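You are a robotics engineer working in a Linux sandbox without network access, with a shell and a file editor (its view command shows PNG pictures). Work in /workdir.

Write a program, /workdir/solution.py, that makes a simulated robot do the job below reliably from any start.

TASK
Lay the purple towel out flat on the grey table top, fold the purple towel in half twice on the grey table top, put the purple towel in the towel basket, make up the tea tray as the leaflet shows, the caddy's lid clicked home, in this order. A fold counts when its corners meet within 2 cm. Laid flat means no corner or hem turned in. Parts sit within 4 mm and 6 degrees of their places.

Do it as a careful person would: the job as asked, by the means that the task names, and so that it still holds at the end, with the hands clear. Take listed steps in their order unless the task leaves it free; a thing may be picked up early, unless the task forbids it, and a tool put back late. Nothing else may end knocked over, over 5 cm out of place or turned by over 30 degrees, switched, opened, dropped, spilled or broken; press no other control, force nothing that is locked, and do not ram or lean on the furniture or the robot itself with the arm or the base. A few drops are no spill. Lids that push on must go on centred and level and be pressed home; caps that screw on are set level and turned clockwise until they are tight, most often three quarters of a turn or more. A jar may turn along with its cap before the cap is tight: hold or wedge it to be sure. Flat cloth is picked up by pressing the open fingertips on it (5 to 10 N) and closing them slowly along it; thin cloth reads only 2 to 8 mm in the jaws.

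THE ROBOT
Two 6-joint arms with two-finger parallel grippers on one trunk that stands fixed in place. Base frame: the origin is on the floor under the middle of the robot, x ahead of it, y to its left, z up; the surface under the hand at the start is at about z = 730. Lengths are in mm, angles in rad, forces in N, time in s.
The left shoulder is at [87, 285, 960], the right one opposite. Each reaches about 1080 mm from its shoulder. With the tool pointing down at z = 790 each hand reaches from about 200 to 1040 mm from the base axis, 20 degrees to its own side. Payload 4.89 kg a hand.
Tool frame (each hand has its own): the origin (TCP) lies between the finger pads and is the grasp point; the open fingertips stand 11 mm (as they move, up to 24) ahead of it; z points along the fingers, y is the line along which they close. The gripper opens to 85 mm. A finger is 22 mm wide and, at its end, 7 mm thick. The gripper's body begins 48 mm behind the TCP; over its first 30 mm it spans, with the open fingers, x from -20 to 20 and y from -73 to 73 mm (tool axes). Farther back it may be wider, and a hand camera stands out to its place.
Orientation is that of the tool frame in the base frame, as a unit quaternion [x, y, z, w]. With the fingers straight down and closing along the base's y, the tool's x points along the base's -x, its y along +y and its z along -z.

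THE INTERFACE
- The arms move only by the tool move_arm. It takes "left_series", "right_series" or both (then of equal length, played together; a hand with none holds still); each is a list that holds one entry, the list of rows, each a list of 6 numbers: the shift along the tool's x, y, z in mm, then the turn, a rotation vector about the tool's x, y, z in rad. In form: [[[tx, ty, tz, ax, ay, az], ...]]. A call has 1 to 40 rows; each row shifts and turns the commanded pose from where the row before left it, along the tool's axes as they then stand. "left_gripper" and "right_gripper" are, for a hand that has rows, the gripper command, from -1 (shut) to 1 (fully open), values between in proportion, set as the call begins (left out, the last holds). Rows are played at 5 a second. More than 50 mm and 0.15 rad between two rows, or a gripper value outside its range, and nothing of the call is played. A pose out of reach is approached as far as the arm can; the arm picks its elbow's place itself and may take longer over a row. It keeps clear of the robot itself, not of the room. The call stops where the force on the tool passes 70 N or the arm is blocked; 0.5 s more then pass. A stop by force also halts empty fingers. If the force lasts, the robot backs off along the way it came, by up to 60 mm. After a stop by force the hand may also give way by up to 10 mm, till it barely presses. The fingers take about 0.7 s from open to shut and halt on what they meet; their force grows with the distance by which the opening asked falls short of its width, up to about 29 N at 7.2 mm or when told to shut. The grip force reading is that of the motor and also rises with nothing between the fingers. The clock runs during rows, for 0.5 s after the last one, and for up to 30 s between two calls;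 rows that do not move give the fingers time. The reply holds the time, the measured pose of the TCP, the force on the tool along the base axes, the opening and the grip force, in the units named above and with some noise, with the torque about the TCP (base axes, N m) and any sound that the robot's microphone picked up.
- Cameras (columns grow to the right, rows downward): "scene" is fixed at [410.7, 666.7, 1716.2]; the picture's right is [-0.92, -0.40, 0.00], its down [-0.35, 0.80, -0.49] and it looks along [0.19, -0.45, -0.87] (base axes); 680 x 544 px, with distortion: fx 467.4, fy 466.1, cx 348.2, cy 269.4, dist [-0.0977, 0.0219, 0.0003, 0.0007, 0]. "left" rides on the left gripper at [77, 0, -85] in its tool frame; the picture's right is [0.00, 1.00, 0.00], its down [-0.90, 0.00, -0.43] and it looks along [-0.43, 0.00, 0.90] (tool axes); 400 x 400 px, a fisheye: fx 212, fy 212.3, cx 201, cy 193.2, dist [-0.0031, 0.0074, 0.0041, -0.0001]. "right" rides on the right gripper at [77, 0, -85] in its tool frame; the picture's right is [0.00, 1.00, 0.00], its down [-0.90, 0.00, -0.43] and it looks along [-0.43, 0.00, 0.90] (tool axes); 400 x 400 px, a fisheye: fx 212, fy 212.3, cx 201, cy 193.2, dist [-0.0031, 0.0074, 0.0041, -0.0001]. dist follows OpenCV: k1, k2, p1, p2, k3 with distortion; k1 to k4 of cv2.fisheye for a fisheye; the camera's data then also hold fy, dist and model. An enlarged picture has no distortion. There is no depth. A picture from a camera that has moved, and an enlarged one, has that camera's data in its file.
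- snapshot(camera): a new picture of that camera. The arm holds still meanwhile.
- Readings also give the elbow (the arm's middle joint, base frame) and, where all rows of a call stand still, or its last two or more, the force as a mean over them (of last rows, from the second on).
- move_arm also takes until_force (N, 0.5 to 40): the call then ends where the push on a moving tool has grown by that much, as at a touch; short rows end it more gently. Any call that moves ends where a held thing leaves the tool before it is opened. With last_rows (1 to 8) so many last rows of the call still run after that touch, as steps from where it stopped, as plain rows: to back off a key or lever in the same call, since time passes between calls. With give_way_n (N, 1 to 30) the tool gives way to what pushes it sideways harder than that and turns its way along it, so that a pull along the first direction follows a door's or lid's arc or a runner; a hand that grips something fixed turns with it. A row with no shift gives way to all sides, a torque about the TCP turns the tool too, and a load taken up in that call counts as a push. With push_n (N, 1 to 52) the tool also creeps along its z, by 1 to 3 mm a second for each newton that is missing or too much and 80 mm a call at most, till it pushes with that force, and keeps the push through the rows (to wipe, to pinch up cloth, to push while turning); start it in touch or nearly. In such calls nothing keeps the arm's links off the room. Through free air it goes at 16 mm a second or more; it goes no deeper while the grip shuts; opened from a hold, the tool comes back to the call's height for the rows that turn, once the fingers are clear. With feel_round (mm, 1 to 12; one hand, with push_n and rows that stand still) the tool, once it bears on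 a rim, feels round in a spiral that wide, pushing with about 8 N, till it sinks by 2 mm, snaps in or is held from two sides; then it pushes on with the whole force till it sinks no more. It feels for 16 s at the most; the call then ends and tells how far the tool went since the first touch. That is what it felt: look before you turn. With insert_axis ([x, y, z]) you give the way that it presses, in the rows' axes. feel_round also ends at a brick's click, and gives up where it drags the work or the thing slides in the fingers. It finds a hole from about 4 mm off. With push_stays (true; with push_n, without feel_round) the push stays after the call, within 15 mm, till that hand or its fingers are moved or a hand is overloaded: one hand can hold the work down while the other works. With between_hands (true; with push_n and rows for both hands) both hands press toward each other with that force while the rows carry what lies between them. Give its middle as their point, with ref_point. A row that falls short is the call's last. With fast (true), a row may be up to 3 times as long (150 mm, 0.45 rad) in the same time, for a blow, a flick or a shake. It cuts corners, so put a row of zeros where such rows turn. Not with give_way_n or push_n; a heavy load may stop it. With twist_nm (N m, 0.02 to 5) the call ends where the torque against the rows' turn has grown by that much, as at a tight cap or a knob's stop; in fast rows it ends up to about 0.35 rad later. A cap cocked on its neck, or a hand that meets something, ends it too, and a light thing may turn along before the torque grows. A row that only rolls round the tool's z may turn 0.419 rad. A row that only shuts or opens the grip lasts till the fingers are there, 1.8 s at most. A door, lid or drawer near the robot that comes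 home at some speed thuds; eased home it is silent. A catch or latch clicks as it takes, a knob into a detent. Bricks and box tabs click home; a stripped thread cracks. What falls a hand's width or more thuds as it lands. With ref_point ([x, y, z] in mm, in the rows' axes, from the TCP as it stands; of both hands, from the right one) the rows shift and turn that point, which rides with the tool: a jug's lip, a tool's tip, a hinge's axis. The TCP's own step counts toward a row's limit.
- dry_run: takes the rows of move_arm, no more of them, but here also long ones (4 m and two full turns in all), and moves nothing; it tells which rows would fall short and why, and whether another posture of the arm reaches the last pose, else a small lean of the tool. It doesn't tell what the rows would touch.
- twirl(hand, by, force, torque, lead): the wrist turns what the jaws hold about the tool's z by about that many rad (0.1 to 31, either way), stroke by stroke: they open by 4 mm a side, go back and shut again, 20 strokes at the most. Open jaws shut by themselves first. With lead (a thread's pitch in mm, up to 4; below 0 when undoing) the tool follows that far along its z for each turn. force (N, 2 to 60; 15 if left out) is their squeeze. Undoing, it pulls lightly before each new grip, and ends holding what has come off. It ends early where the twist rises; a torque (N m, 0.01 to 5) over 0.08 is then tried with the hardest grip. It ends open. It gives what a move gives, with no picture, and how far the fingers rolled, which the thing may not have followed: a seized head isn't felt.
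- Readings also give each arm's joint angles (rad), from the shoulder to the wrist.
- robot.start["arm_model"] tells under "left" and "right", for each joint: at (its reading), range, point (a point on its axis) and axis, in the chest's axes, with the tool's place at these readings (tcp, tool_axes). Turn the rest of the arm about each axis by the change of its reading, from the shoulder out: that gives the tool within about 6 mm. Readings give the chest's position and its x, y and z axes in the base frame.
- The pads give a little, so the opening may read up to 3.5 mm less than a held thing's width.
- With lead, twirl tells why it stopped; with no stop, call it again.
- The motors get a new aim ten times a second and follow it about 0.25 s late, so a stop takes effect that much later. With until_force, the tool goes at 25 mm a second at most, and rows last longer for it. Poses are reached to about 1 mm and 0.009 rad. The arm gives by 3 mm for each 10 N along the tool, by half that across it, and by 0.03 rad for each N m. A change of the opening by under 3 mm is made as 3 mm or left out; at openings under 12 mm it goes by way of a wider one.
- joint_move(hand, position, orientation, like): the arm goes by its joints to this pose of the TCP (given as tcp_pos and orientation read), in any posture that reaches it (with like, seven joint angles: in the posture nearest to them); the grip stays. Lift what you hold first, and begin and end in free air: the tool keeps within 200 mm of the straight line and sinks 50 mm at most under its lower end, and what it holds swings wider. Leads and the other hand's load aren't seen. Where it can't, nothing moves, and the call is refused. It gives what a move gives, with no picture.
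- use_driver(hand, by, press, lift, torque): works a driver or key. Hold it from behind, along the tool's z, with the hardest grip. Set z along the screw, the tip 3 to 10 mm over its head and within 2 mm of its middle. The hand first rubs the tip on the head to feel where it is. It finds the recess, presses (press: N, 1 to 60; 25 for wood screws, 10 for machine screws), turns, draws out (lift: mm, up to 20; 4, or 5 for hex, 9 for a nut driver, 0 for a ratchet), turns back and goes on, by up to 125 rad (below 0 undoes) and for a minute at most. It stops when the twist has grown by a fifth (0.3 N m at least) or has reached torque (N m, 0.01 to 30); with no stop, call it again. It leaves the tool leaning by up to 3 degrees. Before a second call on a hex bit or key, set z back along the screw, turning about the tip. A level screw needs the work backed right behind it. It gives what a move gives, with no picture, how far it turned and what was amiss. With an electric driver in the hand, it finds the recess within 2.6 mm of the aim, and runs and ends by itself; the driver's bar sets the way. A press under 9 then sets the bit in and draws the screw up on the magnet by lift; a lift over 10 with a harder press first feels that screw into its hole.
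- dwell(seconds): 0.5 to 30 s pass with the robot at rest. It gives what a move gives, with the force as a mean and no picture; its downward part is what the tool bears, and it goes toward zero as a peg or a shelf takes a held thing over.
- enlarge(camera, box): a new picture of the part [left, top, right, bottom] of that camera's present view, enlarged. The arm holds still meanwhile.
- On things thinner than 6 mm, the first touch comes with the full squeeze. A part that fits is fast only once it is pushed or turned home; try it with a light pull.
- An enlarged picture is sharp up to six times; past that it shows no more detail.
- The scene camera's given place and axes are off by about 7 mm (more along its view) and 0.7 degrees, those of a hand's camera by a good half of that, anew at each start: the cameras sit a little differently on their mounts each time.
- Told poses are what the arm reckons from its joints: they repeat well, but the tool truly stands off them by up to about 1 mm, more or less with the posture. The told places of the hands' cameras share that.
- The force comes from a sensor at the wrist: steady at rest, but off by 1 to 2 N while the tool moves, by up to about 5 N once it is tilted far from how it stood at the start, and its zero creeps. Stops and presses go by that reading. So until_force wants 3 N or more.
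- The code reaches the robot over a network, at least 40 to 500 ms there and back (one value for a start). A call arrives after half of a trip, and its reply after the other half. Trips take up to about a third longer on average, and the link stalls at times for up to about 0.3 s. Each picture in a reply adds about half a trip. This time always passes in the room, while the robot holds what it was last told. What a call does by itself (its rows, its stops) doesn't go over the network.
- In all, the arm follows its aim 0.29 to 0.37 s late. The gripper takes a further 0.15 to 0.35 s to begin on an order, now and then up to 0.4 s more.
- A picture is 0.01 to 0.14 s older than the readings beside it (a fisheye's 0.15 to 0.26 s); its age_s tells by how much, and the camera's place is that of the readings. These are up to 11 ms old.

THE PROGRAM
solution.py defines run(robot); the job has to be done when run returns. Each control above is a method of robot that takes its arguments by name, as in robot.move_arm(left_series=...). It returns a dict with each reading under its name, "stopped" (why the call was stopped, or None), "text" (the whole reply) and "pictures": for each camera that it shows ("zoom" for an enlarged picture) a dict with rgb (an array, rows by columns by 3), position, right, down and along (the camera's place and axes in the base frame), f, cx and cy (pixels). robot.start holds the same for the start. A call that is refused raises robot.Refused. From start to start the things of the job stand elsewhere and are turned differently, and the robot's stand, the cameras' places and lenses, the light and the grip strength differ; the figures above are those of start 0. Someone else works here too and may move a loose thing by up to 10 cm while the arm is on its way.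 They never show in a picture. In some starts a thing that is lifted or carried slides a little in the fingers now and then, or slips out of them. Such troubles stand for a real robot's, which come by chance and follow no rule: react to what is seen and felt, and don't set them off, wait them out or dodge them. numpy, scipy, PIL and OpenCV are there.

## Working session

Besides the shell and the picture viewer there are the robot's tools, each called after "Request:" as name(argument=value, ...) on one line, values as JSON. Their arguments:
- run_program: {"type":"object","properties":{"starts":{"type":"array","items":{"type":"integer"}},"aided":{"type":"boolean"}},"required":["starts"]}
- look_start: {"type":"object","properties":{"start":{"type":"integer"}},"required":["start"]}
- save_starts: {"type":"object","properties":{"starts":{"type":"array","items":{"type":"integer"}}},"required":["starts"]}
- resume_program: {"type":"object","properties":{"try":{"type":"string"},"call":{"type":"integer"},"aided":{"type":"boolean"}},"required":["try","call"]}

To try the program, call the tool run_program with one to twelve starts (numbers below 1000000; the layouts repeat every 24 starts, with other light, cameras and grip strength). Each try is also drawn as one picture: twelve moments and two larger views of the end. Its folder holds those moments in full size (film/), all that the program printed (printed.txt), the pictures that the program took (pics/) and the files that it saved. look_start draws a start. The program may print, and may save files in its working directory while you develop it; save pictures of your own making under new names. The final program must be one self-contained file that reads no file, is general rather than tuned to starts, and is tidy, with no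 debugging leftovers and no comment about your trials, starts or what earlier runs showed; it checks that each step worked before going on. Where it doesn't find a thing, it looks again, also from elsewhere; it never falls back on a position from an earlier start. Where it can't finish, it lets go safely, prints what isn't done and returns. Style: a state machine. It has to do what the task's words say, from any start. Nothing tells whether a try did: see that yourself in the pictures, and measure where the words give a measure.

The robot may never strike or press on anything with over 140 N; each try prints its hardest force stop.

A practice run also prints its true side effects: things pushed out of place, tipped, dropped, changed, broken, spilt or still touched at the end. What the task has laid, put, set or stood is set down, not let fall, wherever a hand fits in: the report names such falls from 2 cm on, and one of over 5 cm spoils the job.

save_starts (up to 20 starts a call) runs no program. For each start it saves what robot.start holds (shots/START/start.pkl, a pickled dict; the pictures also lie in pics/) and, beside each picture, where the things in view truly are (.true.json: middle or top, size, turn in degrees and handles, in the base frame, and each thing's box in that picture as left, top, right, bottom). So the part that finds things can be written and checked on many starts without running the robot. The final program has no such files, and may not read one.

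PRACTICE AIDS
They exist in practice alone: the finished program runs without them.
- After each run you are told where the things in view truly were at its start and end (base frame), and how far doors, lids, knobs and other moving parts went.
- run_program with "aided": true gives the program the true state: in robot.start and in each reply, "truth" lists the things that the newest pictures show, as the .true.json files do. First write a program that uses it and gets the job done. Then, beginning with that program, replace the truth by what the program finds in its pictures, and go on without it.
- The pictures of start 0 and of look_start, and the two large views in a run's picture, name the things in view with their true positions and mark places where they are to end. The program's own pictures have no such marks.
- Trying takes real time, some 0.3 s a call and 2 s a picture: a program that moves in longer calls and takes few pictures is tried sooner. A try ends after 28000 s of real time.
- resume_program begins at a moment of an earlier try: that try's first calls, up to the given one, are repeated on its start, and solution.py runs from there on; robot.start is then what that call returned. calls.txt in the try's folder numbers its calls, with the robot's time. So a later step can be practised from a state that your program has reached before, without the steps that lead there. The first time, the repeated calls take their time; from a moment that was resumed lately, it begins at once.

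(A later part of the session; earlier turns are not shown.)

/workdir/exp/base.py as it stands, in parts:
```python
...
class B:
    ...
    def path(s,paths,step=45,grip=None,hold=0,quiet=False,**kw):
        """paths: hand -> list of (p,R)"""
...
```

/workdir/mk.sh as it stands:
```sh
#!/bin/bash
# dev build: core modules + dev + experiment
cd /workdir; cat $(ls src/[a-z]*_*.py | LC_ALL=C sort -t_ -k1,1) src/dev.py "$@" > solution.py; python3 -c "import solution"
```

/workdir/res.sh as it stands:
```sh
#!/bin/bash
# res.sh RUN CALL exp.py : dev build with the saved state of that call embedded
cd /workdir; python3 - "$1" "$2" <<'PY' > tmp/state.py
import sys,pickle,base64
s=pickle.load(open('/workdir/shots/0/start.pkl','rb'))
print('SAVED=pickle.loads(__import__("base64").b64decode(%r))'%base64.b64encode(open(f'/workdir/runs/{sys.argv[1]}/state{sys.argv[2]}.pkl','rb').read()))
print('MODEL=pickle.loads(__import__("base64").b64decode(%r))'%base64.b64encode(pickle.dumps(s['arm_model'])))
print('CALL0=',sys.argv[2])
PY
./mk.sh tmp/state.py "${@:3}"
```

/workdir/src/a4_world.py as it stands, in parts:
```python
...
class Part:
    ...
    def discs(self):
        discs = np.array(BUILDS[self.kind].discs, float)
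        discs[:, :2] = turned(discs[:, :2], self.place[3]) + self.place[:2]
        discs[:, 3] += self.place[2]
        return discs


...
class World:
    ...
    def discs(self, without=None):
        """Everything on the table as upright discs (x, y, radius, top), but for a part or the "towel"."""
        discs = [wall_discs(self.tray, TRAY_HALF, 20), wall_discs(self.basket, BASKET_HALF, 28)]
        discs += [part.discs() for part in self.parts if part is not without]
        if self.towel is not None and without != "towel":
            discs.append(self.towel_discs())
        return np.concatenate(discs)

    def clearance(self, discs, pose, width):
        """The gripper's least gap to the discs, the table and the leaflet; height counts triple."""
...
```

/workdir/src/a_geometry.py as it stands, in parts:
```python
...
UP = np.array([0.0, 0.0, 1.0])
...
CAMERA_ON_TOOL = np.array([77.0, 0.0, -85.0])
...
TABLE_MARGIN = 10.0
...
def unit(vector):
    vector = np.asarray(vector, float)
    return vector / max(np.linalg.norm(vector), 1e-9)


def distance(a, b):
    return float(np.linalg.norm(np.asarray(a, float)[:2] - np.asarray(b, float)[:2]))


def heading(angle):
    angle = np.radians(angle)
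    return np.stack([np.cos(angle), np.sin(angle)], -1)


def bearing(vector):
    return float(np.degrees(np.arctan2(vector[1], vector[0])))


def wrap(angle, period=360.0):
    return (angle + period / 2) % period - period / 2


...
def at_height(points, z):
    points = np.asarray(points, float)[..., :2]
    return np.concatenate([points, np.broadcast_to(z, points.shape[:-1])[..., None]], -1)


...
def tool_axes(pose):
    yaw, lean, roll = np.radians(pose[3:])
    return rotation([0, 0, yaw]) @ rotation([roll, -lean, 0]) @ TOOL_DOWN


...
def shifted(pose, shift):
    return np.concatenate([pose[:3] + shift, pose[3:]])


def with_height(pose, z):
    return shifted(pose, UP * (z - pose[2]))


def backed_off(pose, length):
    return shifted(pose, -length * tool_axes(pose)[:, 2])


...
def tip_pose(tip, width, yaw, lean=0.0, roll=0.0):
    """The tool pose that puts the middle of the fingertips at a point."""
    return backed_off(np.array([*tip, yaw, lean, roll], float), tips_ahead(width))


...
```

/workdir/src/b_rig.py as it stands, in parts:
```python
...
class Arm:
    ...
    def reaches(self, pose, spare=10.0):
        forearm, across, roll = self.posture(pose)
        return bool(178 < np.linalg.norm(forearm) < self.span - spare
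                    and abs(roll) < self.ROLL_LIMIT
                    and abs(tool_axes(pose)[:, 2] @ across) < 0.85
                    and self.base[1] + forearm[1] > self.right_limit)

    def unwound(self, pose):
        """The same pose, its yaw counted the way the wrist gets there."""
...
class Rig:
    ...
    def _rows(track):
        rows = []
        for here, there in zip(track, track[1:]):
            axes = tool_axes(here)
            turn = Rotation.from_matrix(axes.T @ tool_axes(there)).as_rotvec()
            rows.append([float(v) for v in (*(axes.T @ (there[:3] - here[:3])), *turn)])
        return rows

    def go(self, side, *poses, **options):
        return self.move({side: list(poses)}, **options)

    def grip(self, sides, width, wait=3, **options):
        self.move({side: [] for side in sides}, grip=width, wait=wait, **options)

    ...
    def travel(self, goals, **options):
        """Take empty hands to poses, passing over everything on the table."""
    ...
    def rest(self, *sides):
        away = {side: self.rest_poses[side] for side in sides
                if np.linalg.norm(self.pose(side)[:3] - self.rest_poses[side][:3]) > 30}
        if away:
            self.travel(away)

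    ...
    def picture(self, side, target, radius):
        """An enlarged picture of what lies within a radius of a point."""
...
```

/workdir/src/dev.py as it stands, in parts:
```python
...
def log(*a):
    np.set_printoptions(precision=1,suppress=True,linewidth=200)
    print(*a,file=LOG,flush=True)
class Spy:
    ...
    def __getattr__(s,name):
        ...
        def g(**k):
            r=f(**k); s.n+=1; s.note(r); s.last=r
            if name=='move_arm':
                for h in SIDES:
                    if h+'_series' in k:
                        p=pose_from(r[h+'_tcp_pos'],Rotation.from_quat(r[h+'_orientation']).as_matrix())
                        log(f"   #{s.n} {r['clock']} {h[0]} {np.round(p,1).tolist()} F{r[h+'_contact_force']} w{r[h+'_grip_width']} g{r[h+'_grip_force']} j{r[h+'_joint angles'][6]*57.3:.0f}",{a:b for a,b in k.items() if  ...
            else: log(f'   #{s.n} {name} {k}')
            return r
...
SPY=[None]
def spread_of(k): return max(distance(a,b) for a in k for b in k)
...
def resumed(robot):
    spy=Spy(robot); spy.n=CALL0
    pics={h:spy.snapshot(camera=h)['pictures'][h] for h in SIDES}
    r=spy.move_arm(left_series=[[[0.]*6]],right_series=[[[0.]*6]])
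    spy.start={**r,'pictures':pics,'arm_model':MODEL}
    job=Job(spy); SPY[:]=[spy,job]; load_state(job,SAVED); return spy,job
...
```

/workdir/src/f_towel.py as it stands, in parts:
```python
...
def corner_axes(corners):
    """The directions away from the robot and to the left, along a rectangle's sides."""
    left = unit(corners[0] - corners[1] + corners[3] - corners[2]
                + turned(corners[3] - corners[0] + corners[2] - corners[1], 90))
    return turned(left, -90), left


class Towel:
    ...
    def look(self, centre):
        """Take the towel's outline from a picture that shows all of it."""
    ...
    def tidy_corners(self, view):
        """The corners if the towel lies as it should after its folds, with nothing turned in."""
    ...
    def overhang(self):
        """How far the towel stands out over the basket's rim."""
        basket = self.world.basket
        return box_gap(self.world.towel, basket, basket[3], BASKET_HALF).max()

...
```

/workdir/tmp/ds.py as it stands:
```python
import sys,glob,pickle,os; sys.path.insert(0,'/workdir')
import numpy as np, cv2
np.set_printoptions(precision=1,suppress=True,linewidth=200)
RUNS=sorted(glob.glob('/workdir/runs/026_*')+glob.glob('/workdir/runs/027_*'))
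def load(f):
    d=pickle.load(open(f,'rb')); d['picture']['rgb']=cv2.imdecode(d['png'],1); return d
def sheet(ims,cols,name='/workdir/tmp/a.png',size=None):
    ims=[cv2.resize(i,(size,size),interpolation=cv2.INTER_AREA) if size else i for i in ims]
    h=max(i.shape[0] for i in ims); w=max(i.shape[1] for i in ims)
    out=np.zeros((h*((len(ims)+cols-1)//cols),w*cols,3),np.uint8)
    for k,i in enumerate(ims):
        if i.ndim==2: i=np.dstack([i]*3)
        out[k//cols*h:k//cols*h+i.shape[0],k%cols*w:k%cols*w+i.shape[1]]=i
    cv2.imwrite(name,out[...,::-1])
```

```bash
cd /workdir; python3 - <<'E'
import re
p='src/dev.py'; s=open(p).read()
s=s.replace("""[l[:200] for l in r['text'].split('\\n') if not l.startswith(('left','right','chest','clock','stopped'))] or '')""","""[l[:300] for l in r['text'].split('\\n') if l.split(':')[0] not in r] or '')""")
s+='''
def shot(spy,side,name,target=None,radius=60):
    rig=SPY[1].rig
    v=rig.picture(side,np.array(target,float),radius); cv2.imwrite(name+'.png',np.ascontiguousarray(v.rgb[...,::-1])); return v
def rel(spy,label):
    t=spy.truth['purple towel'][0]; k=np.array(t['own_corners'])
    log('CORNERS',label,'spread %.0f'%spread_of(k),k[0].astype(int).tolist(),(k[1:]-k[0]).astype(int).tolist(),t['lies_open'],t['top_z']); return k
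def peek(spy,label):
    spy.snapshot(camera='scene'); return rel(spy,label)
'''
open(p,'w').write(s)
E
cat runs/028_start0/log.txt | cut -c1-200 | tail -62; grep -v "^   #" runs/034_start49/log.txt | grep -E "TOWEL|zone|tidy"; python3 -c "
import pickle;d=pickle.load(open('runs/034_start49/state240.pkl','rb'));print({k:v for k,v in d[0].items() if k!='towel'},d[3:])"
```

```text
(549, 460, -88) [504.6 503.5 787.2   2.   42.    0. ] [190, 185, 96] left hand would fall short: row 13 (row 13: the arm would meet the robot's body; short by 73.0 mm and 0.0 rad; another posture of t
(549, 460, -88) [504.6 503.5 787.2 182.  -42.    0. ] [190, 185, 96] left hand would fall short: row 13 (row 13: the arm would meet the robot's body; short by 73.0 mm and 0.0 rad; another posture of t
(568, 216, -77) [516.1 250.2 787.2  13.   42.    0. ] [266, 265, 209] every row is in reach
(568, 216, -77) [ 516.1  250.2  787.2 -167.   -42.     0. ] [266, 265, 209] every row is in reach
(612, 374, -92) [570.7 420.5 787.2  -2.   42.    0. ] [251, 251, 160] every row is in reach
(612, 374, -92) [570.7 420.5 787.2 178.  -42.    0. ] [251, 251, 160] every row is in reach
(594, 337, -87) [548.8 379.7 787.2   3.   42.    0. ] [234, 235, 145] left hand would fall short: row 13 (row 13: the arm would meet the robot's body; short by 6.0 mm and 0.0 rad; no clear posture rea
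(594, 337, -87) [548.8 379.7 787.2 183.  -42.    0. ] [234, 235, 145] left hand would fall short: row 13 (row 13: the arm would meet the robot's body; short by 6.0 mm and 0.0 rad; no clear posture rea
(625, 459, -83) [577.  498.4 787.2   7.   42.    0. ] [264, 264, 174] every row is in reach
(625, 459, -83) [577.  498.4 787.2 187.  -42.    0. ] [264, 264, 174] every row is in reach
(592, 385, -86) [546.1 426.9 787.2   4.   42.    0. ] [227, 227, 134] left hand would fall short: row 13 (row 13: the arm would meet the robot's body; short by 20.0 mm and 0.0 rad; no clear posture re
(592, 385, -86) [546.1 426.9 787.2 184.  -42.    0. ] [227, 227, 134] left hand would fall short: row 13 (row 13: the arm would meet the robot's body; short by 20.0 mm and 0.0 rad; no clear posture re
(559, 310, -99) [523.7 361.2 787.2  -9.   42.    0. ] [205, 204, 109] left hand would fall short: row 13 (row 13: the arm would meet the robot's body; short by 50.0 mm and 0.0 rad; another posture of 
(559, 310, -99) [523.7 361.2 787.2 171.  -42.    0. ] [205, 204, 109] left hand would fall short: row 13 (row 13: the arm would meet the robot's body; short by 50.0 mm and 0.0 rad; another posture of 
(561, 337, -92) [519.7 383.5 787.2  -2.   42.    0. ] [200, 199, 103] left hand would fall short: row 13 (row 13: the arm would meet the robot's body; short by 55.0 mm and 0.0 rad; another posture of 
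(561, 337, -92) [519.7 383.5 787.2 178.  -42.    0. ] [200, 199, 103] left hand would fall short: row 13 (row 13: the arm would meet the robot's body; short by 55.0 mm and 0.0 rad; another posture of 
(599, 419, -97) [561.9 468.9 787.2  -7.   42.    0. ] [247, 243, 160] every row is in reach
(599, 419, -97) [561.9 468.9 787.2 173.  -42.    0. ] [247, 243, 160] every row is in reach
(530, 420, -90) [487.1 465.  787.2  -0.   42.    0. ] [164, 159, 69] left hand would fall short: row 13 (row 13: the arm would meet the robot's body; short by 103.0 mm and 0.0 rad; another posture of 
(530, 420, -90) [487.1 465.  787.2 180.  -42.    0. ] [164, 159, 69] left hand would fall short: row 13 (row 13: the arm would meet the robot's body; short by 103.0 mm and 0.0 rad; another posture of 
(540, 330, -100) [505.6 381.8 787.2 -10.   42.    0. ] [183, 180, 87] left hand would fall short: row 13 (row 13: the arm would meet the robot's body; short by 79.0 mm and 0.0 rad; another posture of 
(540, 330, -100) [505.6 381.8 787.2 170.  -42.    0. ] [183, 180, 87] left hand would fall short: row 13 (row 13: the arm would meet the robot's body; short by 79.0 mm and 0.0 rad; another posture of 
  * zone [680.  26.] 0.0
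TOWEL folds 0 BAD spread 273 [[588, -34, 733], [633, -139, 733], [658, -202, 738], [801, 30, 738]] 0.34 788.0
  * tidy? 0 [[514.0, 199.0], [509.0, -118.0], [814.0, -116.0], [828.0, 178.0]] [317.3 305.1 294.6 314.8] [-2.  -4.7 -0.1 -3.8] 1.0 0.24
TOWEL folds 0 BAD spread 431 [[518, 199, 733], [515, -119, 733], [805, -121, 756], [829, 176, 733]] 0.95 757.0
  * tidy? 0 [[519.0, 202.0], [502.0, -117.0], [818.0, -133.0], [836.0, 180.0]] [319.7 316.6 313.1 317.3] [-1.4 -3.  -9.6 -5.5] 1.0 0.16
TOWEL folds 0 ok spread 441 [[522, 201, 733], [503, -116, 733], [813, -129, 733], [834, 175, 735]] 1.0 744.0
  * tidy? 1 [[527.0, 213.0], [497.0, -112.0], [655.0, -125.0], [682.0, 196.0]] [326.3 158.  322.2 156.5] [-6.3 -7.7 -0.6 -2.9] 0.99 0.2
TOWEL folds 1 ok spread 324 [[526, 202, 733], [505, -115, 733], [498, -103, 741], [535, 208, 747]] 0.52 747.0
  * tidy? 2 [[519.0, 207.0], [512.0, 45.0], [672.0, 42.0], [682.0, 200.0]] [162.5 159.4 159.1 163.4] [ -3.8  -1.6  -3.9 -10.3] 1.0 0.22
TOWEL folds 2 ok spread 15 [[525, 196, 733], [524, 194, 760], [519, 204, 742], [534, 203, 737]] 0.27 761.0
  * tidy? 2 [[663.0, -353.0], [660.0, -515.0], [822.0, -516.0], [826.0, -360.0]] [162.  161.4 156.4 163.9] [-6.6 -1.8 -6.5 -0.1] 0.99 0.22
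TOWEL folds 2 ok spread 21 [[661, -374, 764], [680, -368, 778], [675, -358, 770], [672, -359, 761]] 0.25 778.0
{'front': np.float64(488.0), 'left': np.float64(596.0), 'right': np.float64(-744.0), 'leaflet': array([973.38642921, -91.15144697, 730.        ,  -2.        ]), 'tray': array([ 633.433    ,  354.0705   ,  730.       , -171.8639307]), 'basket': array([ 761.025     , -463.119     ,  730.        ,   -1.40641442]), 'parts': [('sweet', array([568.        , 516.        , 730.        , -12.79013324]), None), ('caddy', array([908., 476., 730., 120.]), None), ('outer lid', array([ 561.24444444, -444.06984127,  730.        ,    0.        ]), None), ('strainer', array([808., 516., 730.,  60.]), None), ('teapot', array([900.6247619 , 278.90984127, 730.        , 131.31641705]), None), ('cup', array([ 548., -304.,  730.,  340.]), None), ('inner lid', array([ 725.7015873 , -277.87619048,  730.        ,    0.        ]), None), ('teapot lid', array([688., 536., 730.,  40.]), None), ('cup', array([828., 396., 730.,  20.]), None)]} (array([680.,  26.]), None, 2, False, array([[518.86024341, 206.85861765],
       [512.17903143,  44.5347321 ],
       [671.50864949,  41.76403042],
       [682.1051476 , 200.46594096]]))
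```

```bash
cd /workdir; cat >> src/dev.py <<'E'
def watch(side,target,az,dist,elev):
    rig=SPY[1].rig
    cam=np.array(target,float)-dist*np.array([*(heading(az)*np.cos(np.radians(elev))),-np.sin(np.radians(elev))])
    pose=np.array([*cam,az,90-elev-25.5,0]); pose=shifted(pose,-tool_axes(pose)@CAMERA_ON_TOOL)
    log('watch',pose,rig.arms[side].reaches(pose)); rig.travel({side:pose},grip=85,wait=3)
E
cat > exp/s1.py <<'E'
def run(robot):
    import traceback
    spy,job=resumed(robot); rig,T,w=job.rig,job.towel,job.world; k=job.corners
    try:
        away,left=corner_axes(k); c=at_height(k[0]-left*40,745.)
        rig.rest('left')
        watch('right',c,10,190,12); shot(spy,'right','a1',c,70); shot(spy,'right','a2',at_height(k[0]-left*80,745.),110); rel(spy,'pad')
        # drag by pressing
        mid=k.mean(0)-away*25
        pose=tip_pose(at_height(mid,760.),85,bearing(away))
        rig.travel({'right':shifted(pose,UP*15)},grip=85)
        watch('left',at_height(k[0]+away*30,745.),-80,260,15); 
        rig.grip(['right'],85,wait=8,push_n=6); shot(spy,'left','a3',at_height(k[0]+away*30,745.),110); rel(spy,'pressed')
        rig.go('right',shifted(rig.pose('right'),at_height(-away*70,0.)),speed=30,push_n=6); shot(spy,'left','a4',at_height(k[0]-away*20,745.),110); rel(spy,'dragged')
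        rig.go('right',shifted(rig.pose('right'),UP*60),wait=3); shot(spy,'left','a5',at_height(k[0]-away*20,745.),110); rel(spy,'free')
        c=c-at_height(away*70,0.)
        watch('right',c,10,190,12); shot(spy,'right','a6',c,90)
    except Exception: log(traceback.format_exc())
    log('real',time.time()-spy.t0)
E
./res.sh 034_start49 240 exp/s1.py
```

```text
(no output)
```

Request:
resume_program(try="034_start49", call=240, aided=true)

```text
start 49: the program ran to its end; ended at 562 s after 17 calls; force stops 0; side effects: none; picture: runs/041_start49/film.png
truly, at the start (base frame, mm): purple towel middle [680.0, -80.0, 749.0], its own corners [[588.0, -34.0, 733.0], [633.0, -139.0, 733.0], [658.0, -202.0, 738.0], [801.0, 30.0, 738.0]], 34% lying open; grey table top top [858.0, -80.0, 730.0], turned -90.0 degrees; chaki basket top [764.0, -460.0, 734.0], turned -91.0 degrees; lacquer tea tray middle [635.0, 355.0, 740.0], turned -172.0 degrees; clay teapot middle [926.0, 285.0, 762.0], turned 130.0 degrees; tea strainer middle [738.0, 75.0, 749.0], turned -173.0 degrees; clay teapot lid middle [863.0, 0.0, 744.0], turned 35.0 degrees; copper caddy middle [607.0, -211.0, 762.0], turned 167.0 degrees; inner caddy lid middle [725.0, -278.0, 739.0], turned -132.0 degrees; celadon cup middle [649.0, 92.0, 758.0], turned -55.0 degrees; celadon cup middle [551.0, -82.0, 758.0], turned 67.0 degrees; wrapped sweet middle [816.0, -175.0, 738.0], turned -12.0 degrees; outer caddy lid middle [561.0, -444.0, 745.0], turned -115.0 degrees; towel basket middle [764.0, -460.0, 744.0], turned -91.0 degrees
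truly, at the end (base frame, mm): purple towel middle [541.0, 124.0, 742.0], its own corners [[470.0, 198.0, 732.0], [466.0, 197.0, 759.0], [463.0, 207.0, 741.0], [478.0, 205.0, 737.0]], 27% lying open; grey table top top [858.0, -80.0, 730.0], turned -90.0 degrees; chaki basket top [764.0, -460.0, 734.0], turned -91.0 degrees; lacquer tea tray middle [635.0, 355.0, 740.0], turned -172.0 degrees; clay teapot middle [926.0, 285.0, 762.0], turned 130.0 degrees; tea strainer middle [809.0, 517.0, 749.0], turned -113.0 degrees; clay teapot lid middle [686.0, 535.0, 745.0], turned 75.0 degrees; copper caddy middle [909.0, 476.0, 762.0], turned -70.0 degrees; inner caddy lid middle [725.0, -278.0, 739.0], turned -132.0 degrees; celadon cup middle [829.0, 396.0, 758.0], turned -30.0 degrees; celadon cup middle [546.0, -305.0, 758.0], turned 47.0 degrees; wrapped sweet middle [568.0, 516.0, 738.0], turned -13.0 degrees; outer caddy lid middle [561.0, -444.0, 745.0], turned -115.0 degrees
```

```bash
cd /workdir; cut -c1-260 runs/041_start49/log.txt; cat > tmp/sh.py <<'E'
from ds import *
d=sys.argv[1]; size=int(sys.argv[2]); cols=int(sys.argv[3])
fs=sorted(glob.glob(d+'/a*.png'),key=lambda f:(len(f),f)) if len(sys.argv)<5 else [d+'/'+n+'.png' for n in sys.argv[4:]]
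ims=[]
for f in fs:
    im=cv2.resize(cv2.imread(f)[...,::-1],(size,size),interpolation=cv2.INTER_AREA); im=np.ascontiguousarray(im); cv2.putText(im,os.path.basename(f)[:-4],(2,14),0,0.5,(255,255,0)); ims.append(im)
sheet(ims,cols)
E
python3 tmp/sh.py runs/041_start49 480 3
```

```text
   #241 snapshot {'camera': 'left'}
   #242 snapshot {'camera': 'right'}
   #243 530.3 l [666.7, 124.2, 1069.0, -0.2, -4.9, -0.2] F[-0.4, 0.6, -0.7] w85.2 g0.1 j14   
   #243 530.3 r [368.9, -378.6, 1021.3, 0.2, 0.1, -0.2] F[0.0, 0.6, -0.1] w30.0 g0.1 j-18   
   #244 534.0 l [367.6, 518.1, 1021.3, 0.3, 0.0, 0.1] F[-0.1, 0.2, -0.5] w85.2 g0.1 j-42   
watch [446.8 154.5 793.8  10.   52.5   0. ] True
   #245 539.4 r [449.7, 153.6, 794.3, 9.6, 52.6, 0.1] F[0.5, -2.7, 1.5] w84.8 g0.1 j33   
   #246 enlarge {'camera': 'right', 'box': [127, 117, 277, 267]}
   #247 enlarge {'camera': 'right', 'box': [43, 76, 271, 304]}
CORNERS pad spread 15 [525, 196, 733] [[-1, -2, 27], [-6, 8, 9], [9, 7, 4]] 0.27 761.0
   #248 543.8 r [570.9, 124.9, 786.1, -2.1, 0.1, -0.1] F[0.0, -0.2, 0.6] w85.2 g0.1 j39   
watch [525.1 340.1 815.6 -80.   49.5   0. ] True
   #249 549.3 l [525.7, 339.1, 816.8, -80.1, 49.6, -0.0] F[-1.7, 1.5, -2.3] w85.2 g0.1 j-120   
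   #250 551.7 r [571.0, 124.6, 767.2, -2.1, 0.2, 0.0] F[0.0, -0.4, 0.6] w84.8 g0.0 j39 {'push_n': 6}  
   #251 enlarge {'camera': 'left', 'box': [115, 107, 285, 277]}
CORNERS pressed spread 15 [525, 196, 733] [[-1, -2, 27], [-6, 8, 9], [9, 7, 4]] 0.27 761.0
   #252 555.2 r [502.1, 127.5, 754.6, -2.1, 0.3, 0.0] F[2.4, 0.2, 4.8] w85.6 g0.9 j42 {'push_n': 6}  
   #253 enlarge {'camera': 'left', 'box': [73, 103, 245, 275]}
CORNERS dragged spread 15 [470, 197, 733] [[-1, -1, 24], [-7, 9, 9], [8, 8, 4]] 0.27 762.0
   #254 557.3 r [501.8, 127.5, 811.8, -2.2, 0.2, 0.0] F[0.1, 0.0, -0.2] w85.2 g0.1 j42   
   #255 enlarge {'camera': 'left', 'box': [73, 103, 245, 275]}
CORNERS free spread 15 [470, 198, 732] [[-4, -1, 27], [-7, 9, 9], [8, 7, 5]] 0.27 761.0
watch [376.8 157.3 793.8  10.   52.5   0. ] True
   #256 561.9 r [376.6, 157.8, 794.4, 9.7, 52.1, 0.2] F[0.7, -2.7, 2.3] w84.8 g0.1 j39   
   #257 enlarge {'camera': 'right', 'box': [107, 100, 293, 286]}
real 92.74336981773376
```

View /workdir/tmp/a.png

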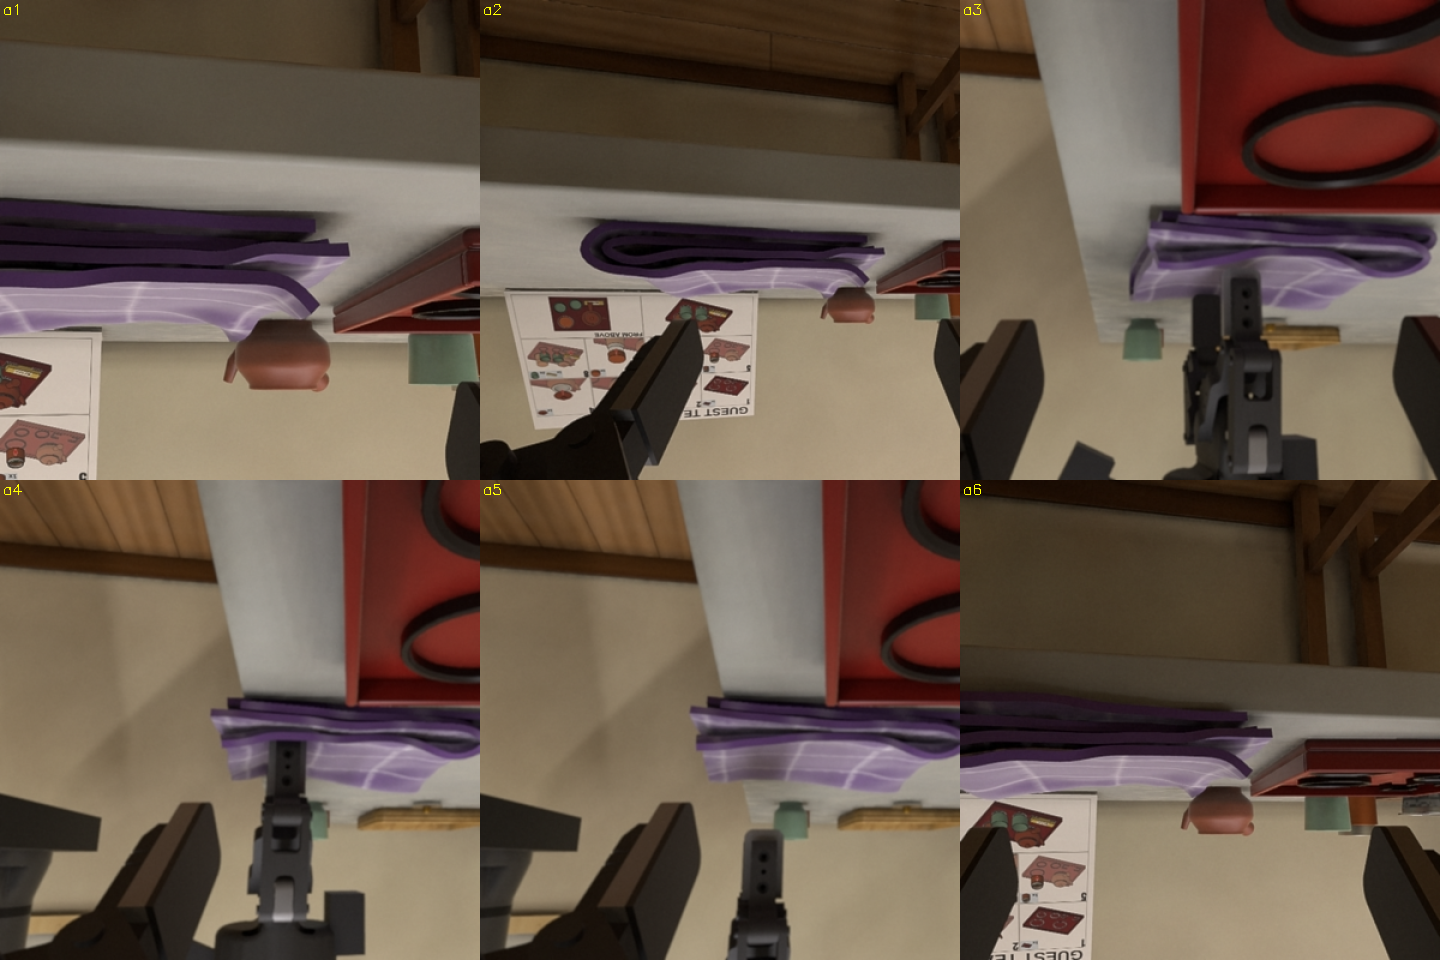

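```bash
cd /workdir; cat > exp/s2.py <<'E'
def run(robot):
    import traceback
    spy,job=resumed(robot); rig,T,w=job.rig,job.towel,job.world; k=job.corners; S='right'
    try:
        away,left=corner_axes(k); az=15; over=55; depth=38
        rig.rest('left')
        # smooth the top corner
        out=unit(left-away); yaw=bearing(out)-90
        a,b=[tip_pose(at_height(k[0]-out*d,754.),0,yaw) for d in (60,5)]
        rig.travel({S:shifted(a,UP*20)},grip=0); rig.go(S,a,b,shifted(b,UP*30),speed=60); peek(spy,'smoothed')
        mid=k.mean(0); half=distance(k[0],mid); turn=wrap(az-bearing(mid-k[0]))
        corner=np.array([w.front-TABLE_MARGIN-over,T.zone[1]-70]); goal=corner+heading(az)*half
        pose=tip_pose(at_height(mid,735.),85,bearing(mid-k[0]))
        rig.travel({S:shifted(pose,UP*35)},grip=85)
        rig.go(S,pose,until_force=4)
        here=rig.pose(S)
        rig.go(S,np.array([*goal,here[2],az,0,0]),speed=40,push_n=6,wait=1)
        rig.go(S,shifted(rig.pose(S),UP*60)); peek(spy,'slid'); log('wanted',corner)
        def P(point,z,tilt,A=az,width=0): return tip_pose(at_height(point,float(z)),width,A-90,0,tilt)
        tip=corner+heading(az)*depth
        rig.travel({S:P(tip-heading(az)*75,738,90)},grip=64)
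        watch('left',at_height(corner+[30,0],745.),-75,330,15); shot(spy,'left','a1',at_height(corner+[30,0],745.),110)
        rig.go(S,P(tip,738,90),speed=80,wait=1); shot(spy,'left','a2',at_height(corner+[30,0],745.),110)
        rig.grip([S],0,wait=6); shot(spy,'left','a3',at_height(corner+[30,0],745.),110); rel(spy,'gripped')
        rig.go(S,*[P(tip+heading(az)*f,738+h,t) for f,h,t in ((0,15,85),(15,60,65),(45,130,45),(70,250,45))],speed=100,wait=3)
        shot(spy,'left','a4',at_height(corner+[110,20],880.),170); peek(spy,'hanging')
        A=w.basket[3]+45; end=w.basket[:2]-heading(A)*(113-depth)
        path=[P(end+heading(A)*f,z,45,A) for f,z in ((130,990),(130,900),(105,860),(70,815),(35,775),(0,755))]
        log([rig.arms[S].reaches(p) for p in path],[w.clearance(w.discs(without='towel'),p,30) for p in path])
        rig.go(S,path[0],speed=130,wait=3)
        c=at_height(w.basket[:2],800.)
        watch('left',c,-75,520,25)
        for i,p in enumerate(path[1:]):
            rig.go(S,p,speed=80,wait=1); shot(spy,'left',f'a{5+i}',c,160)
        peek(spy,'landed')
        rig.grip([S],30); p=backed_off(rig.pose(S),55); rig.go(S,p,shifted(p,UP*60),speed=60); shot(spy,'left','a10',c,160); peek(spy,'released')
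        rig.rest('left'); v=T.look(w.basket[:2]); cv2.imwrite('a11.png',np.ascontiguousarray(v.rgb[...,::-1])); rel(spy,'FINAL'); log(T.tidy_corners(v),T.overhang())
    except Exception: log(traceback.format_exc())
    log('real',time.time()-spy.t0)
E
./res.sh 034_start49 240 exp/s2.py
```

```text
(no output)
```

Request:
resume_program(try="034_start49", call=240, aided=true)

```text
start 49: the program ran to its end; ended at 560 s after 13 calls; force stops 0; side effects: none; picture: runs/042_start49/film.png
truly, at the start (base frame, mm): purple towel middle [680.0, -80.0, 749.0], its own corners [[588.0, -34.0, 733.0], [633.0, -139.0, 733.0], [658.0, -202.0, 738.0], [801.0, 30.0, 738.0]], 34% lying open; grey table top top [858.0, -80.0, 730.0], turned -90.0 degrees; chaki basket top [764.0, -460.0, 734.0], turned -91.0 degrees; lacquer tea tray middle [635.0, 355.0, 740.0], turned -172.0 degrees; clay teapot middle [926.0, 285.0, 762.0], turned 130.0 degrees; tea strainer middle [738.0, 75.0, 749.0], turned -173.0 degrees; clay teapot lid middle [863.0, 0.0, 744.0], turned 35.0 degrees; copper caddy middle [607.0, -211.0, 762.0], turned 167.0 degrees; inner caddy lid middle [725.0, -278.0, 739.0], turned -132.0 degrees; celadon cup middle [649.0, 92.0, 758.0], turned -55.0 degrees; celadon cup middle [551.0, -82.0, 758.0], turned 67.0 degrees; wrapped sweet middle [816.0, -175.0, 738.0], turned -12.0 degrees; outer caddy lid middle [561.0, -444.0, 745.0], turned -115.0 degrees; towel basket middle [764.0, -460.0, 744.0], turned -91.0 degrees
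truly, at the end (base frame, mm): purple towel middle [533.0, -12.0, 741.0], its own corners [[445.0, -37.0, 707.0], [432.0, -40.0, 738.0], [429.0, -39.0, 717.0], [438.0, -26.0, 715.0]], 27% lying open; grey table top top [858.0, -80.0, 730.0], turned -90.0 degrees; chaki basket top [764.0, -460.0, 734.0], turned -91.0 degrees; lacquer tea tray middle [635.0, 355.0, 740.0], turned -172.0 degrees; clay teapot middle [926.0, 285.0, 762.0], turned 130.0 degrees; tea strainer middle [809.0, 517.0, 749.0], turned -113.0 degrees; clay teapot lid middle [686.0, 535.0, 745.0], turned 75.0 degrees; copper caddy middle [909.0, 476.0, 762.0], turned -70.0 degrees; inner caddy lid middle [725.0, -278.0, 739.0], turned -132.0 degrees; celadon cup middle [829.0, 396.0, 758.0], turned -30.0 degrees; celadon cup middle [546.0, -305.0, 758.0], turned 47.0 degrees; wrapped sweet middle [568.0, 516.0, 738.0], turned -13.0 degrees; outer caddy lid middle [561.0, -444.0, 745.0], turned -115.0 degrees
```

```bash
cd /workdir; cut -c1-330 runs/042_start49/log.txt | tail -n +5
```

```text
   #244 534.0 l [368.6, 518.8, 1021.2, 0.0, -0.2, 0.1] F[-0.4, 0.4, -0.1] w85.2 g0.1 j-42   
   #245 538.8 r [562.5, 161.8, 798.8, 42.3, -0.2, 0.2] F[-0.1, 0.2, 0.2] w0.0 g20.6 j-3   
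   #246 541.6 r [521.9, 202.9, 807.6, 42.8, 0.2, -0.2] F[0.1, -0.3, -0.5] w0.0 g20.3 j1   
   #247 snapshot {'camera': 'scene'}
CORNERS smoothed spread 15 [525, 196, 733] [[-1, 0, 25], [-6, 8, 9], [9, 7, 4]] 0.27 761.0
   #248 546.1 r [596.3, 123.4, 781.5, -47.3, -0.2, -0.1] F[0.1, -0.5, 0.2] w84.8 g0.1 j83   
   #249 548.4 r [596.9, 123.6, 755.2, -47.2, -0.3, 0.0] F[-0.9, -0.5, 3.0] w85.2 g0.8 j82 {'until_force': 4} stopped in row 1 (right hand): the force on the tool changed by as much as was asked; the  
   #250 553.4 r [532.4, -13.5, 753.2, 14.8, 0.6, -0.2] F[0.7, 2.6, 5.5] w86.4 g2.2 j14 {'push_n': 6}  
   #251 554.6 r [532.0, -14.9, 810.6, 14.8, 0.1, -0.2] F[0.3, -0.2, -0.4] w84.8 g0.1 j14   
   #252 snapshot {'camera': 'scene'}
CORNERS slid spread 16 [445, -37, 707] [[-13, -3, 31], [-16, -2, 10], [-7, 11, 8]] 0.27 761.0
wanted [423. -44.]
   #253 560.1 r [396.1, -51.6, 884.8, -57.7, -0.1, 73.1] F[2.2, -3.3, 0.8] w64.0 g0.1 j90   
Traceback (most recent call last):
  File "solution.py", line 2010, in run
    rig.travel({S:P(tip-heading(az)*75,738,90)},grip=64)
    ~~~~~~~~~~^^^^^^^^^^^^^^^^^^^^^^^^^^^^^^^^^^^^^^^^^^
  File "solution.py", line 763, in travel
    self.move(paths, **options)
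    ~~~~~~~~~^^^^^^^^^^^^^^^^^^
  File "solution.py", line 730, in move
    raise Trouble(f"the {side} hand fell short of its goal")
<run_path>.Trouble: the right hand fell short of its goal

real 49.612886905670166
```

```bash
cd /workdir; grep -v "cam in" runs/030_start0/log.txt | cut -c1-190 | head -64
```

```text
438 -110 0 90 1 True 90 right hand would fall short: row 6, 7, 8, 9, 10, 11, 12, 13, 14, 15, 16, 17, 18 (row 6: the arm would meet the robot's body; short by 30.0 mm and 0.29
438 -110 0 90 -1 True -90 right hand would fall short: row 6, 7, 8, 9, 10, 11, 12, 13, 14, 15, 16, 17, 18 (row 6: the arm would meet the robot's body; short by 33.0 mm and 0.33
438 -110 0 70 1 True 72 right hand would fall short: row 8, 9, 10, 11, 12, 13, 14, 15, 16, 17, 18 (row 8: the arm would meet the robot's body; short by 3.0 mm and 0.0 rad; no
438 -110 0 70 -1 True -108 right hand would fall short: row 8, 9, 10, 11, 12, 13, 14, 15, 16, 17, 18 (row 8: the arm would meet the robot's body; short by 3.0 mm and 0.0 rad; no
438 -110 25 90 1 True 90 right hand would fall short: row 6, 7, 8, 9, 10, 11, 12, 13, 14, 15, 16, 17, 18 (row 6: joint 4 at its end (1 is at the shoulder); short by 31.0 mm an
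438 -110 25 90 -1 True -90 right hand would fall short: row 5, 6, 7, 8, 9, 10, 11, 12, 13, 14, 15, 16, 17, 18 (row 5: the arm would meet the robot's body; short by 33.0 mm and 0
438 -110 25 70 1 True 91 right hand would fall short: row 6, 7, 8, 9, 10, 11, 12, 13, 14, 15, 16, 17, 18 (row 6: the arm would meet the robot's body; short by 5.0 mm and 0.052
438 -110 25 70 -1 True -89 right hand would fall short: row 5, 6, 7, 8, 9, 10, 11, 12, 13, 14, 15, 16, 17, 18 (row 5: the arm would meet the robot's body; short by 12.0 mm and 0
438 -110 45 90 1 True 90 right hand would fall short: row 5, 6, 7, 8, 9, 10, 11, 12, 13, 14, 15, 16, 17, 18 (row 5: joint 4 at its end (1 is at the shoulder); short by 8.0 mm 
438 -110 45 90 -1 True -90 right hand would fall short: row 5, 6, 7, 8, 9, 10, 11, 12, 13, 14, 15, 16, 17, 18 (row 5: the arm would meet the robot's body; short by 28.0 mm and 0
438 -110 45 70 1 True 106 right hand would fall short: row 6, 7, 8, 9, 10, 11, 12, 13, 14, 15, 16, 17, 18 (row 6: the arm would meet the robot's body; short by 28.0 mm and 0.40
438 -110 45 70 -1 True -74 right hand would fall short: row 5, 6, 7, 8, 9, 10, 11, 12, 13, 14, 15, 16, 17, 18 (row 5: the arm would meet the robot's body; short by 10.0 mm and 0
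438 50 0 90 1 False 90 right hand would fall short: row 6, 7, 8, 9, 10, 11, 12, 13, 14, 15, 16, 17, 18 (row 6: the arm would meet the robot's body; short by 39.0 mm and 0.26
438 50 0 90 -1 False -90 right hand would fall short: row 6, 7, 8, 9, 10, 11, 12, 13, 14, 15, 16, 17, 18 (row 6: the arm would meet the robot's body; short by 47.0 mm and 0.31
438 50 0 70 1 True 61 right hand would fall short: row 9, 10, 11, 12, 13, 14, 15, 16, 17, 18 (row 9: the arm would meet the robot's body; short by 17.0 mm and 0.0 rad; no c
438 50 0 70 -1 True -119 right hand would fall short: row 9, 10, 11, 12, 13, 14, 15, 16, 17, 18 (row 9: the arm would meet the robot's body; short by 17.0 mm and 0.0 rad; no c
438 50 25 90 1 True 90 right hand would fall short: row 6, 7, 8, 9, 10, 11, 12, 13, 14, 15, 16, 17, 18 (row 6: the arm would meet the robot's body; short by 44.0 mm and 0.36
438 50 25 90 -1 True -90 right hand would fall short: row 6, 7, 8, 9, 10, 11, 12, 13, 14, 15, 16, 17, 18 (row 6: the arm would meet the robot's body; short by 41.0 mm and 0.26
438 50 25 70 1 True 82 right hand would fall short: row 8, 9, 10, 11, 12, 13, 14, 15, 16, 17, 18 (row 8: the arm would meet the robot's body; short by 8.0 mm and 0.0 rad; no
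438 50 25 70 -1 True -98 right hand would fall short: row 8, 9, 10, 11, 12, 13, 14, 15, 16, 17, 18 (row 8: the arm would meet the robot's body; short by 8.0 mm and 0.0 rad; no
438 50 45 90 1 True 90 right hand would fall short: row 6, 7, 8, 9, 10, 11, 12, 13, 14, 15, 16, 17, 18 (row 6: the arm would meet the robot's body; short by 39.0 mm and 0.38
438 50 45 90 -1 True -90 right hand would fall short: row 6, 7, 8, 9, 10, 11, 12, 13, 14, 15, 16, 17, 18 (row 6: joint 4 at its end (1 is at the shoulder); short by 29.0 mm an
438 50 45 70 1 True 93 right hand would fall short: row 9, 10, 11, 12, 13, 14, 15, 16, 17, 18 (row 9: the arm would meet the robot's body; short by 22.0 mm and 0.0 rad; anot
438 50 45 70 -1 True -87 right hand would fall short: row 9, 10, 11, 12, 13, 14, 15, 16, 17, 18 (row 9: the arm would meet the robot's body; short by 22.0 mm and 0.0 rad; anot
438 260 0 90 1 False 90 right hand would fall short: row 5, 6, 7, 8, 9, 10, 11, 12, 13, 14, 15, 16, 17, 18 (row 5: the arm would meet the other arm; short by 84.0 mm and 0.36
438 260 0 90 -1 False -90 right hand would fall short: row 6, 7, 8, 9, 10, 11, 12, 13, 14, 15, 16, 17, 18 (row 6: the arm would meet the robot's body; short by 72.0 mm and 0.31
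438 260 0 70 1 False 50 right hand would fall short: row 5, 6, 7, 8, 9, 10, 11, 12, 13, 14, 15, 16, 17, 18 (row 5: the arm would meet the other arm; short by 29.0 mm and 0.12
438 260 0 70 -1 False -130 right hand would fall short: row 6, 7, 8, 9, 10, 11, 12, 13, 14, 15, 16, 17, 18 (row 6: the arm would meet the other arm; short by 49.0 mm and 0.192 r
438 260 25 90 1 True 90 right hand would fall short: row 6, 7, 8, 9, 10, 11, 12, 13, 14, 15, 16, 17, 18 (row 6: the arm would meet the robot's body; short by 68.0 mm and 0.34
438 260 25 90 -1 True -90 right hand would fall short: row 6, 7, 8, 9, 10, 11, 12, 13, 14, 15, 16, 17, 18 (row 6: the arm would meet the robot's body; short by 64.0 mm and 0.26
438 260 25 70 1 True 75 right hand would fall short: row 8, 9, 10, 11, 12, 13, 14, 15, 16, 17, 18 (row 8: the arm would meet the robot's body; short by 6.0 mm and 0.0 rad; an
438 260 25 70 -1 True -105 right hand would fall short: row 8, 9, 10, 11, 12, 13, 14, 15, 16, 17, 18 (row 8: the arm would meet the robot's body; short by 6.0 mm and 0.0 rad; no
438 260 45 90 1 True 90 right hand would fall short: row 6, 7, 8, 9, 10, 11, 12, 13, 14, 15, 16, 17, 18 (row 6: the arm would meet the robot's body; short by 63.0 mm and 0.38
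438 260 45 90 -1 True -90 right hand would fall short: row 9, 10, 11, 12, 13, 14, 15, 16, 17, 18 (row 9: the arm would meet the robot's body; short by 15.0 mm and 0.0 rad; anot
438 260 45 70 1 True 87 right hand would fall short: row 9, 10, 11, 12, 13, 14, 15, 16, 17 (row 9: the arm would meet the robot's body; short by 16.0 mm and 0.0 rad; another 
438 260 45 70 -1 True -93 right hand would fall short: row 9, 10, 11, 12, 13, 14, 15, 16, 17 (row 9: the arm would meet the robot's body; short by 15.0 mm and 0.0 rad; another 
538 -40 0 90 1 True 90 every row is in reach
538 -40 0 90 -1 True -90 every row is in reach
538 -40 0 70 1 True 74 right hand would fall short: row 9, 10, 11, 12, 13, 14, 15, 16 (row 9: the arm would meet the robot's body; short by 6.0 mm and 0.0 rad; another postu
538 -40 0 70 -1 True -106 right hand would fall short: row 9, 10, 11, 12, 13, 14, 15, 16 (row 9: the arm would meet the robot's body; short by 6.0 mm and 0.0 rad; another postu
538 -40 25 90 1 True 90 right hand would fall short: row 6, 7, 8, 9, 10, 11, 12, 13, 14, 15, 16, 17, 18 (row 6: joint 4 at its end (1 is at the shoulder); short by 9.0 mm and
538 -40 25 90 -1 True -90 right hand would fall short: row 6, 7, 8, 9, 10, 11, 12, 13, 14, 15, 16, 17, 18 (row 6: joint 4 at its end (1 is at the shoulder); short by 15.0 mm an
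538 -40 25 70 1 True 89 every row is in reach
538 -40 25 70 -1 True -91 every row is in reach
538 -40 45 90 1 True 90 right hand would fall short: row 6, 7, 8, 9, 10, 11, 12, 13, 14, 15, 16, 17, 18 (row 6: joint 4 at its end (1 is at the shoulder); short by 14.0 mm an
538 -40 45 90 -1 True -90 right hand would fall short: row 6, 7, 8, 9, 10, 11, 12, 13, 14, 15, 16, 17, 18 (row 6: joint 4 at its end (1 is at the shoulder); short by 11.0 mm an
538 -40 45 70 1 True 101 every row is in reach
538 -40 45 70 -1 True -79 every row is in reach
538 200 0 90 1 False 90 every row is in reach
538 200 0 90 -1 False -90 every row is in reach
538 200 0 70 1 True 62 every row is in reach
538 200 0 70 -1 True -118 every row is in reach
538 200 25 90 1 True 90 every row is in reach
538 200 25 90 -1 True -90 every row is in reach
538 200 25 70 1 True 81 every row is in reach
538 200 25 70 -1 True -99 every row is in reach
538 200 45 90 1 True 90 every row is in reach
538 200 45 90 -1 True -90 every row is in reach
538 200 45 70 1 True 91 every row is in reach
538 200 45 70 -1 True -89 every row is in reach
```

```bash
cd /workdir; cat > exp/s2.py <<'E'
def run(robot):
    import traceback
    spy,job=resumed(robot); rig,T,w=job.rig,job.towel,job.world; k=job.corners; S='right'
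    try:
        away,left=corner_axes(k); az=15; over=42; tilt=52
        rig.rest('left')
        def P(point,z,tilt,A=az,width=0):
            n=at_height(heading(A)*np.cos(np.radians(tilt)),np.sin(np.radians(tilt)))
            return tip_pose(at_height(point,float(z))+n*width/2,width,A-90,0,tilt)
        for front in (438,488,538):
            for y in (-180,-50,110):
                res=[]
                for a in (0,15,30):
                    for t in (45,52,58):
                        e=np.array([front-10.,y]); tr=[rig.pose(S)]
                        for p in (with_height(P(e-heading(a)*55,695,t,a,85),885),P(e-heading(a)*55,695,t,a,85),P(e,740,t,a,85),P(e+heading(a)*70,990,45,a)):
                            p=rig.arms[S].unwound(p); h=tr[-1]; tr+=[h+(p-h)*u for u in np.linspace(0,1,6)[1:]]
                        r=robot.dry_run(right_series=[rig._rows(tr)]); res.append(f"{a}/{t}:"+('ok' if 'every row' in r['text'] else r['text'].split('(row')[1][:40]))
                log(front,y,res)
        log({a:b for a,b in r.items()})
        mid=k.mean(0); half=distance(k[0],mid)
        edge=np.array([w.front-TABLE_MARGIN,T.zone[1]-70]); corner=edge-heading(az)*over; goal=corner+heading(az)*half
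        pose=tip_pose(at_height(mid,735.),85,bearing(mid-k[0]))
        rig.travel({S:shifted(pose,UP*35)},grip=85)
        rig.go(S,pose,until_force=4)
        here=rig.pose(S)
        rig.go(S,np.array([*goal,here[2],az,0,0]),speed=40,push_n=6,wait=1)
        rig.go(S,shifted(rig.pose(S),UP*60)); peek(spy,'slid'); log('wanted',corner)
        h=heading(az); c=at_height(edge,745.)
        rig.travel({S:P(edge-h*55,698,tilt,az,85)},grip=85)
        watch('left',c,-75,330,15); shot(spy,'left','a1',c,110)
        rig.go(S,P(edge-h*16,706,tilt,az,85),speed=80,wait=1); shot(spy,'left','a2',c,110)
        rig.go(S,P(edge-h*10,734,tilt,az,85),P(edge,742,tilt,az,85),speed=60,wait=1); shot(spy,'left','a3',c,110)
        for wd in (55,30,10):
            rig.go(S,P(edge,742,tilt,az,max(wd,12)),speed=40,grip=wd*(wd>10),wait=2)
        rig.grip([S],0,wait=3); shot(spy,'left','a4',c,110); rel(spy,'gripped')
        rig.go(S,*[P(edge+h*f,742+z,t,az,12) for f,z,t in ((5,20,tilt),(20,60,48),(45,130,45),(70,240,45))],speed=100,wait=3)
        shot(spy,'left','a5',at_height(corner+[130,20],880.),170); peek(spy,'hanging')
        A=w.basket[3]+45; end=w.basket[:2]-heading(A)*(113-over+5)
        path=[P(end+heading(A)*f,z,45,A,12) for f,z in ((150,982),(150,900),(120,850),(80,805),(40,770),(0,752))]
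        log([rig.arms[S].reaches(p) for p in path],[w.clearance(w.discs(without='towel'),p,30) for p in path])
        rig.go(S,path[0],speed=130,wait=3)
        c=at_height(w.basket[:2],800.)
        watch('left',c,-75,520,25)
        for i,p in enumerate(path[1:]):
            rig.go(S,p,speed=80,wait=1); shot(spy,'left',f'a{6+i}',c,160)
        peek(spy,'landed')
        rig.grip([S],30); p=backed_off(rig.pose(S),55); rig.go(S,p,shifted(p,UP*60),speed=60); shot(spy,'left','a11',c,160); peek(spy,'released')
        rig.rest('left'); v=T.look(w.basket[:2]); cv2.imwrite('a12.png',np.ascontiguousarray(v.rgb[...,::-1])); rel(spy,'FINAL'); log(T.tidy_corners(v),T.overhang())
    except Exception: log(traceback.format_exc())
    log('real',time.time()-spy.t0)
E
./res.sh 034_start49 240 exp/s2.py
```

```text
(no output)
```

Request:
resume_program(try="034_start49", call=240, aided=true)

```text
start 49: the program ran to its end; ended at 562 s after 89 calls; force stops 0; side effects: none; picture: runs/043_start49/film.png
truly, at the start (base frame, mm): purple towel middle [680.0, -80.0, 749.0], its own corners [[588.0, -34.0, 733.0], [633.0, -139.0, 733.0], [658.0, -202.0, 738.0], [801.0, 30.0, 738.0]], 34% lying open; grey table top top [858.0, -80.0, 730.0], turned -90.0 degrees; chaki basket top [764.0, -460.0, 734.0], turned -91.0 degrees; lacquer tea tray middle [635.0, 355.0, 740.0], turned -172.0 degrees; clay teapot middle [926.0, 285.0, 762.0], turned 130.0 degrees; tea strainer middle [738.0, 75.0, 749.0], turned -173.0 degrees; clay teapot lid middle [863.0, 0.0, 744.0], turned 35.0 degrees; copper caddy middle [607.0, -211.0, 762.0], turned 167.0 degrees; inner caddy lid middle [725.0, -278.0, 739.0], turned -132.0 degrees; celadon cup middle [649.0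, 92.0, 758.0], turned -55.0 degrees; celadon cup middle [551.0, -82.0, 758.0], turned 67.0 degrees; wrapped sweet middle [816.0, -175.0, 738.0], turned -12.0 degrees; outer caddy lid middle [561.0, -444.0, 745.0], turned -115.0 degrees; towel basket middle [764.0, -460.0, 744.0], turned -91.0 degrees
truly, at the end (base frame, mm): purple towel middle [546.0, -23.0, 742.0], its own corners [[449.0, -49.0, 723.0], [446.0, -53.0, 755.0], [437.0, -52.0, 734.0], [445.0, -39.0, 730.0]], 27% lying open; grey table top top [858.0, -80.0, 730.0], turned -90.0 degrees; chaki basket top [764.0, -460.0, 734.0], turned -91.0 degrees; lacquer tea tray middle [635.0, 355.0, 740.0], turned -172.0 degrees; clay teapot middle [926.0, 285.0, 762.0], turned 130.0 degrees; tea strainer middle [809.0, 517.0, 749.0], turned -113.0 degrees; clay teapot lid middle [686.0, 535.0, 745.0], turned 75.0 degrees; copper caddy middle [909.0, 476.0, 762.0], turned -70.0 degrees; inner caddy lid middle [725.0, -278.0, 739.0], turned -132.0 degrees; celadon cup middle [829.0, 396.0, 758.0], turned -30.0 degrees; celadon cup middle [546.0, -305.0, 758.0], turned 47.0 degrees; wrapped sweet middle [568.0, 516.0, 738.0], turned -13.0 degrees; outer caddy lid middle [561.0, -444.0, 745.0], turned -115.0 degrees
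```

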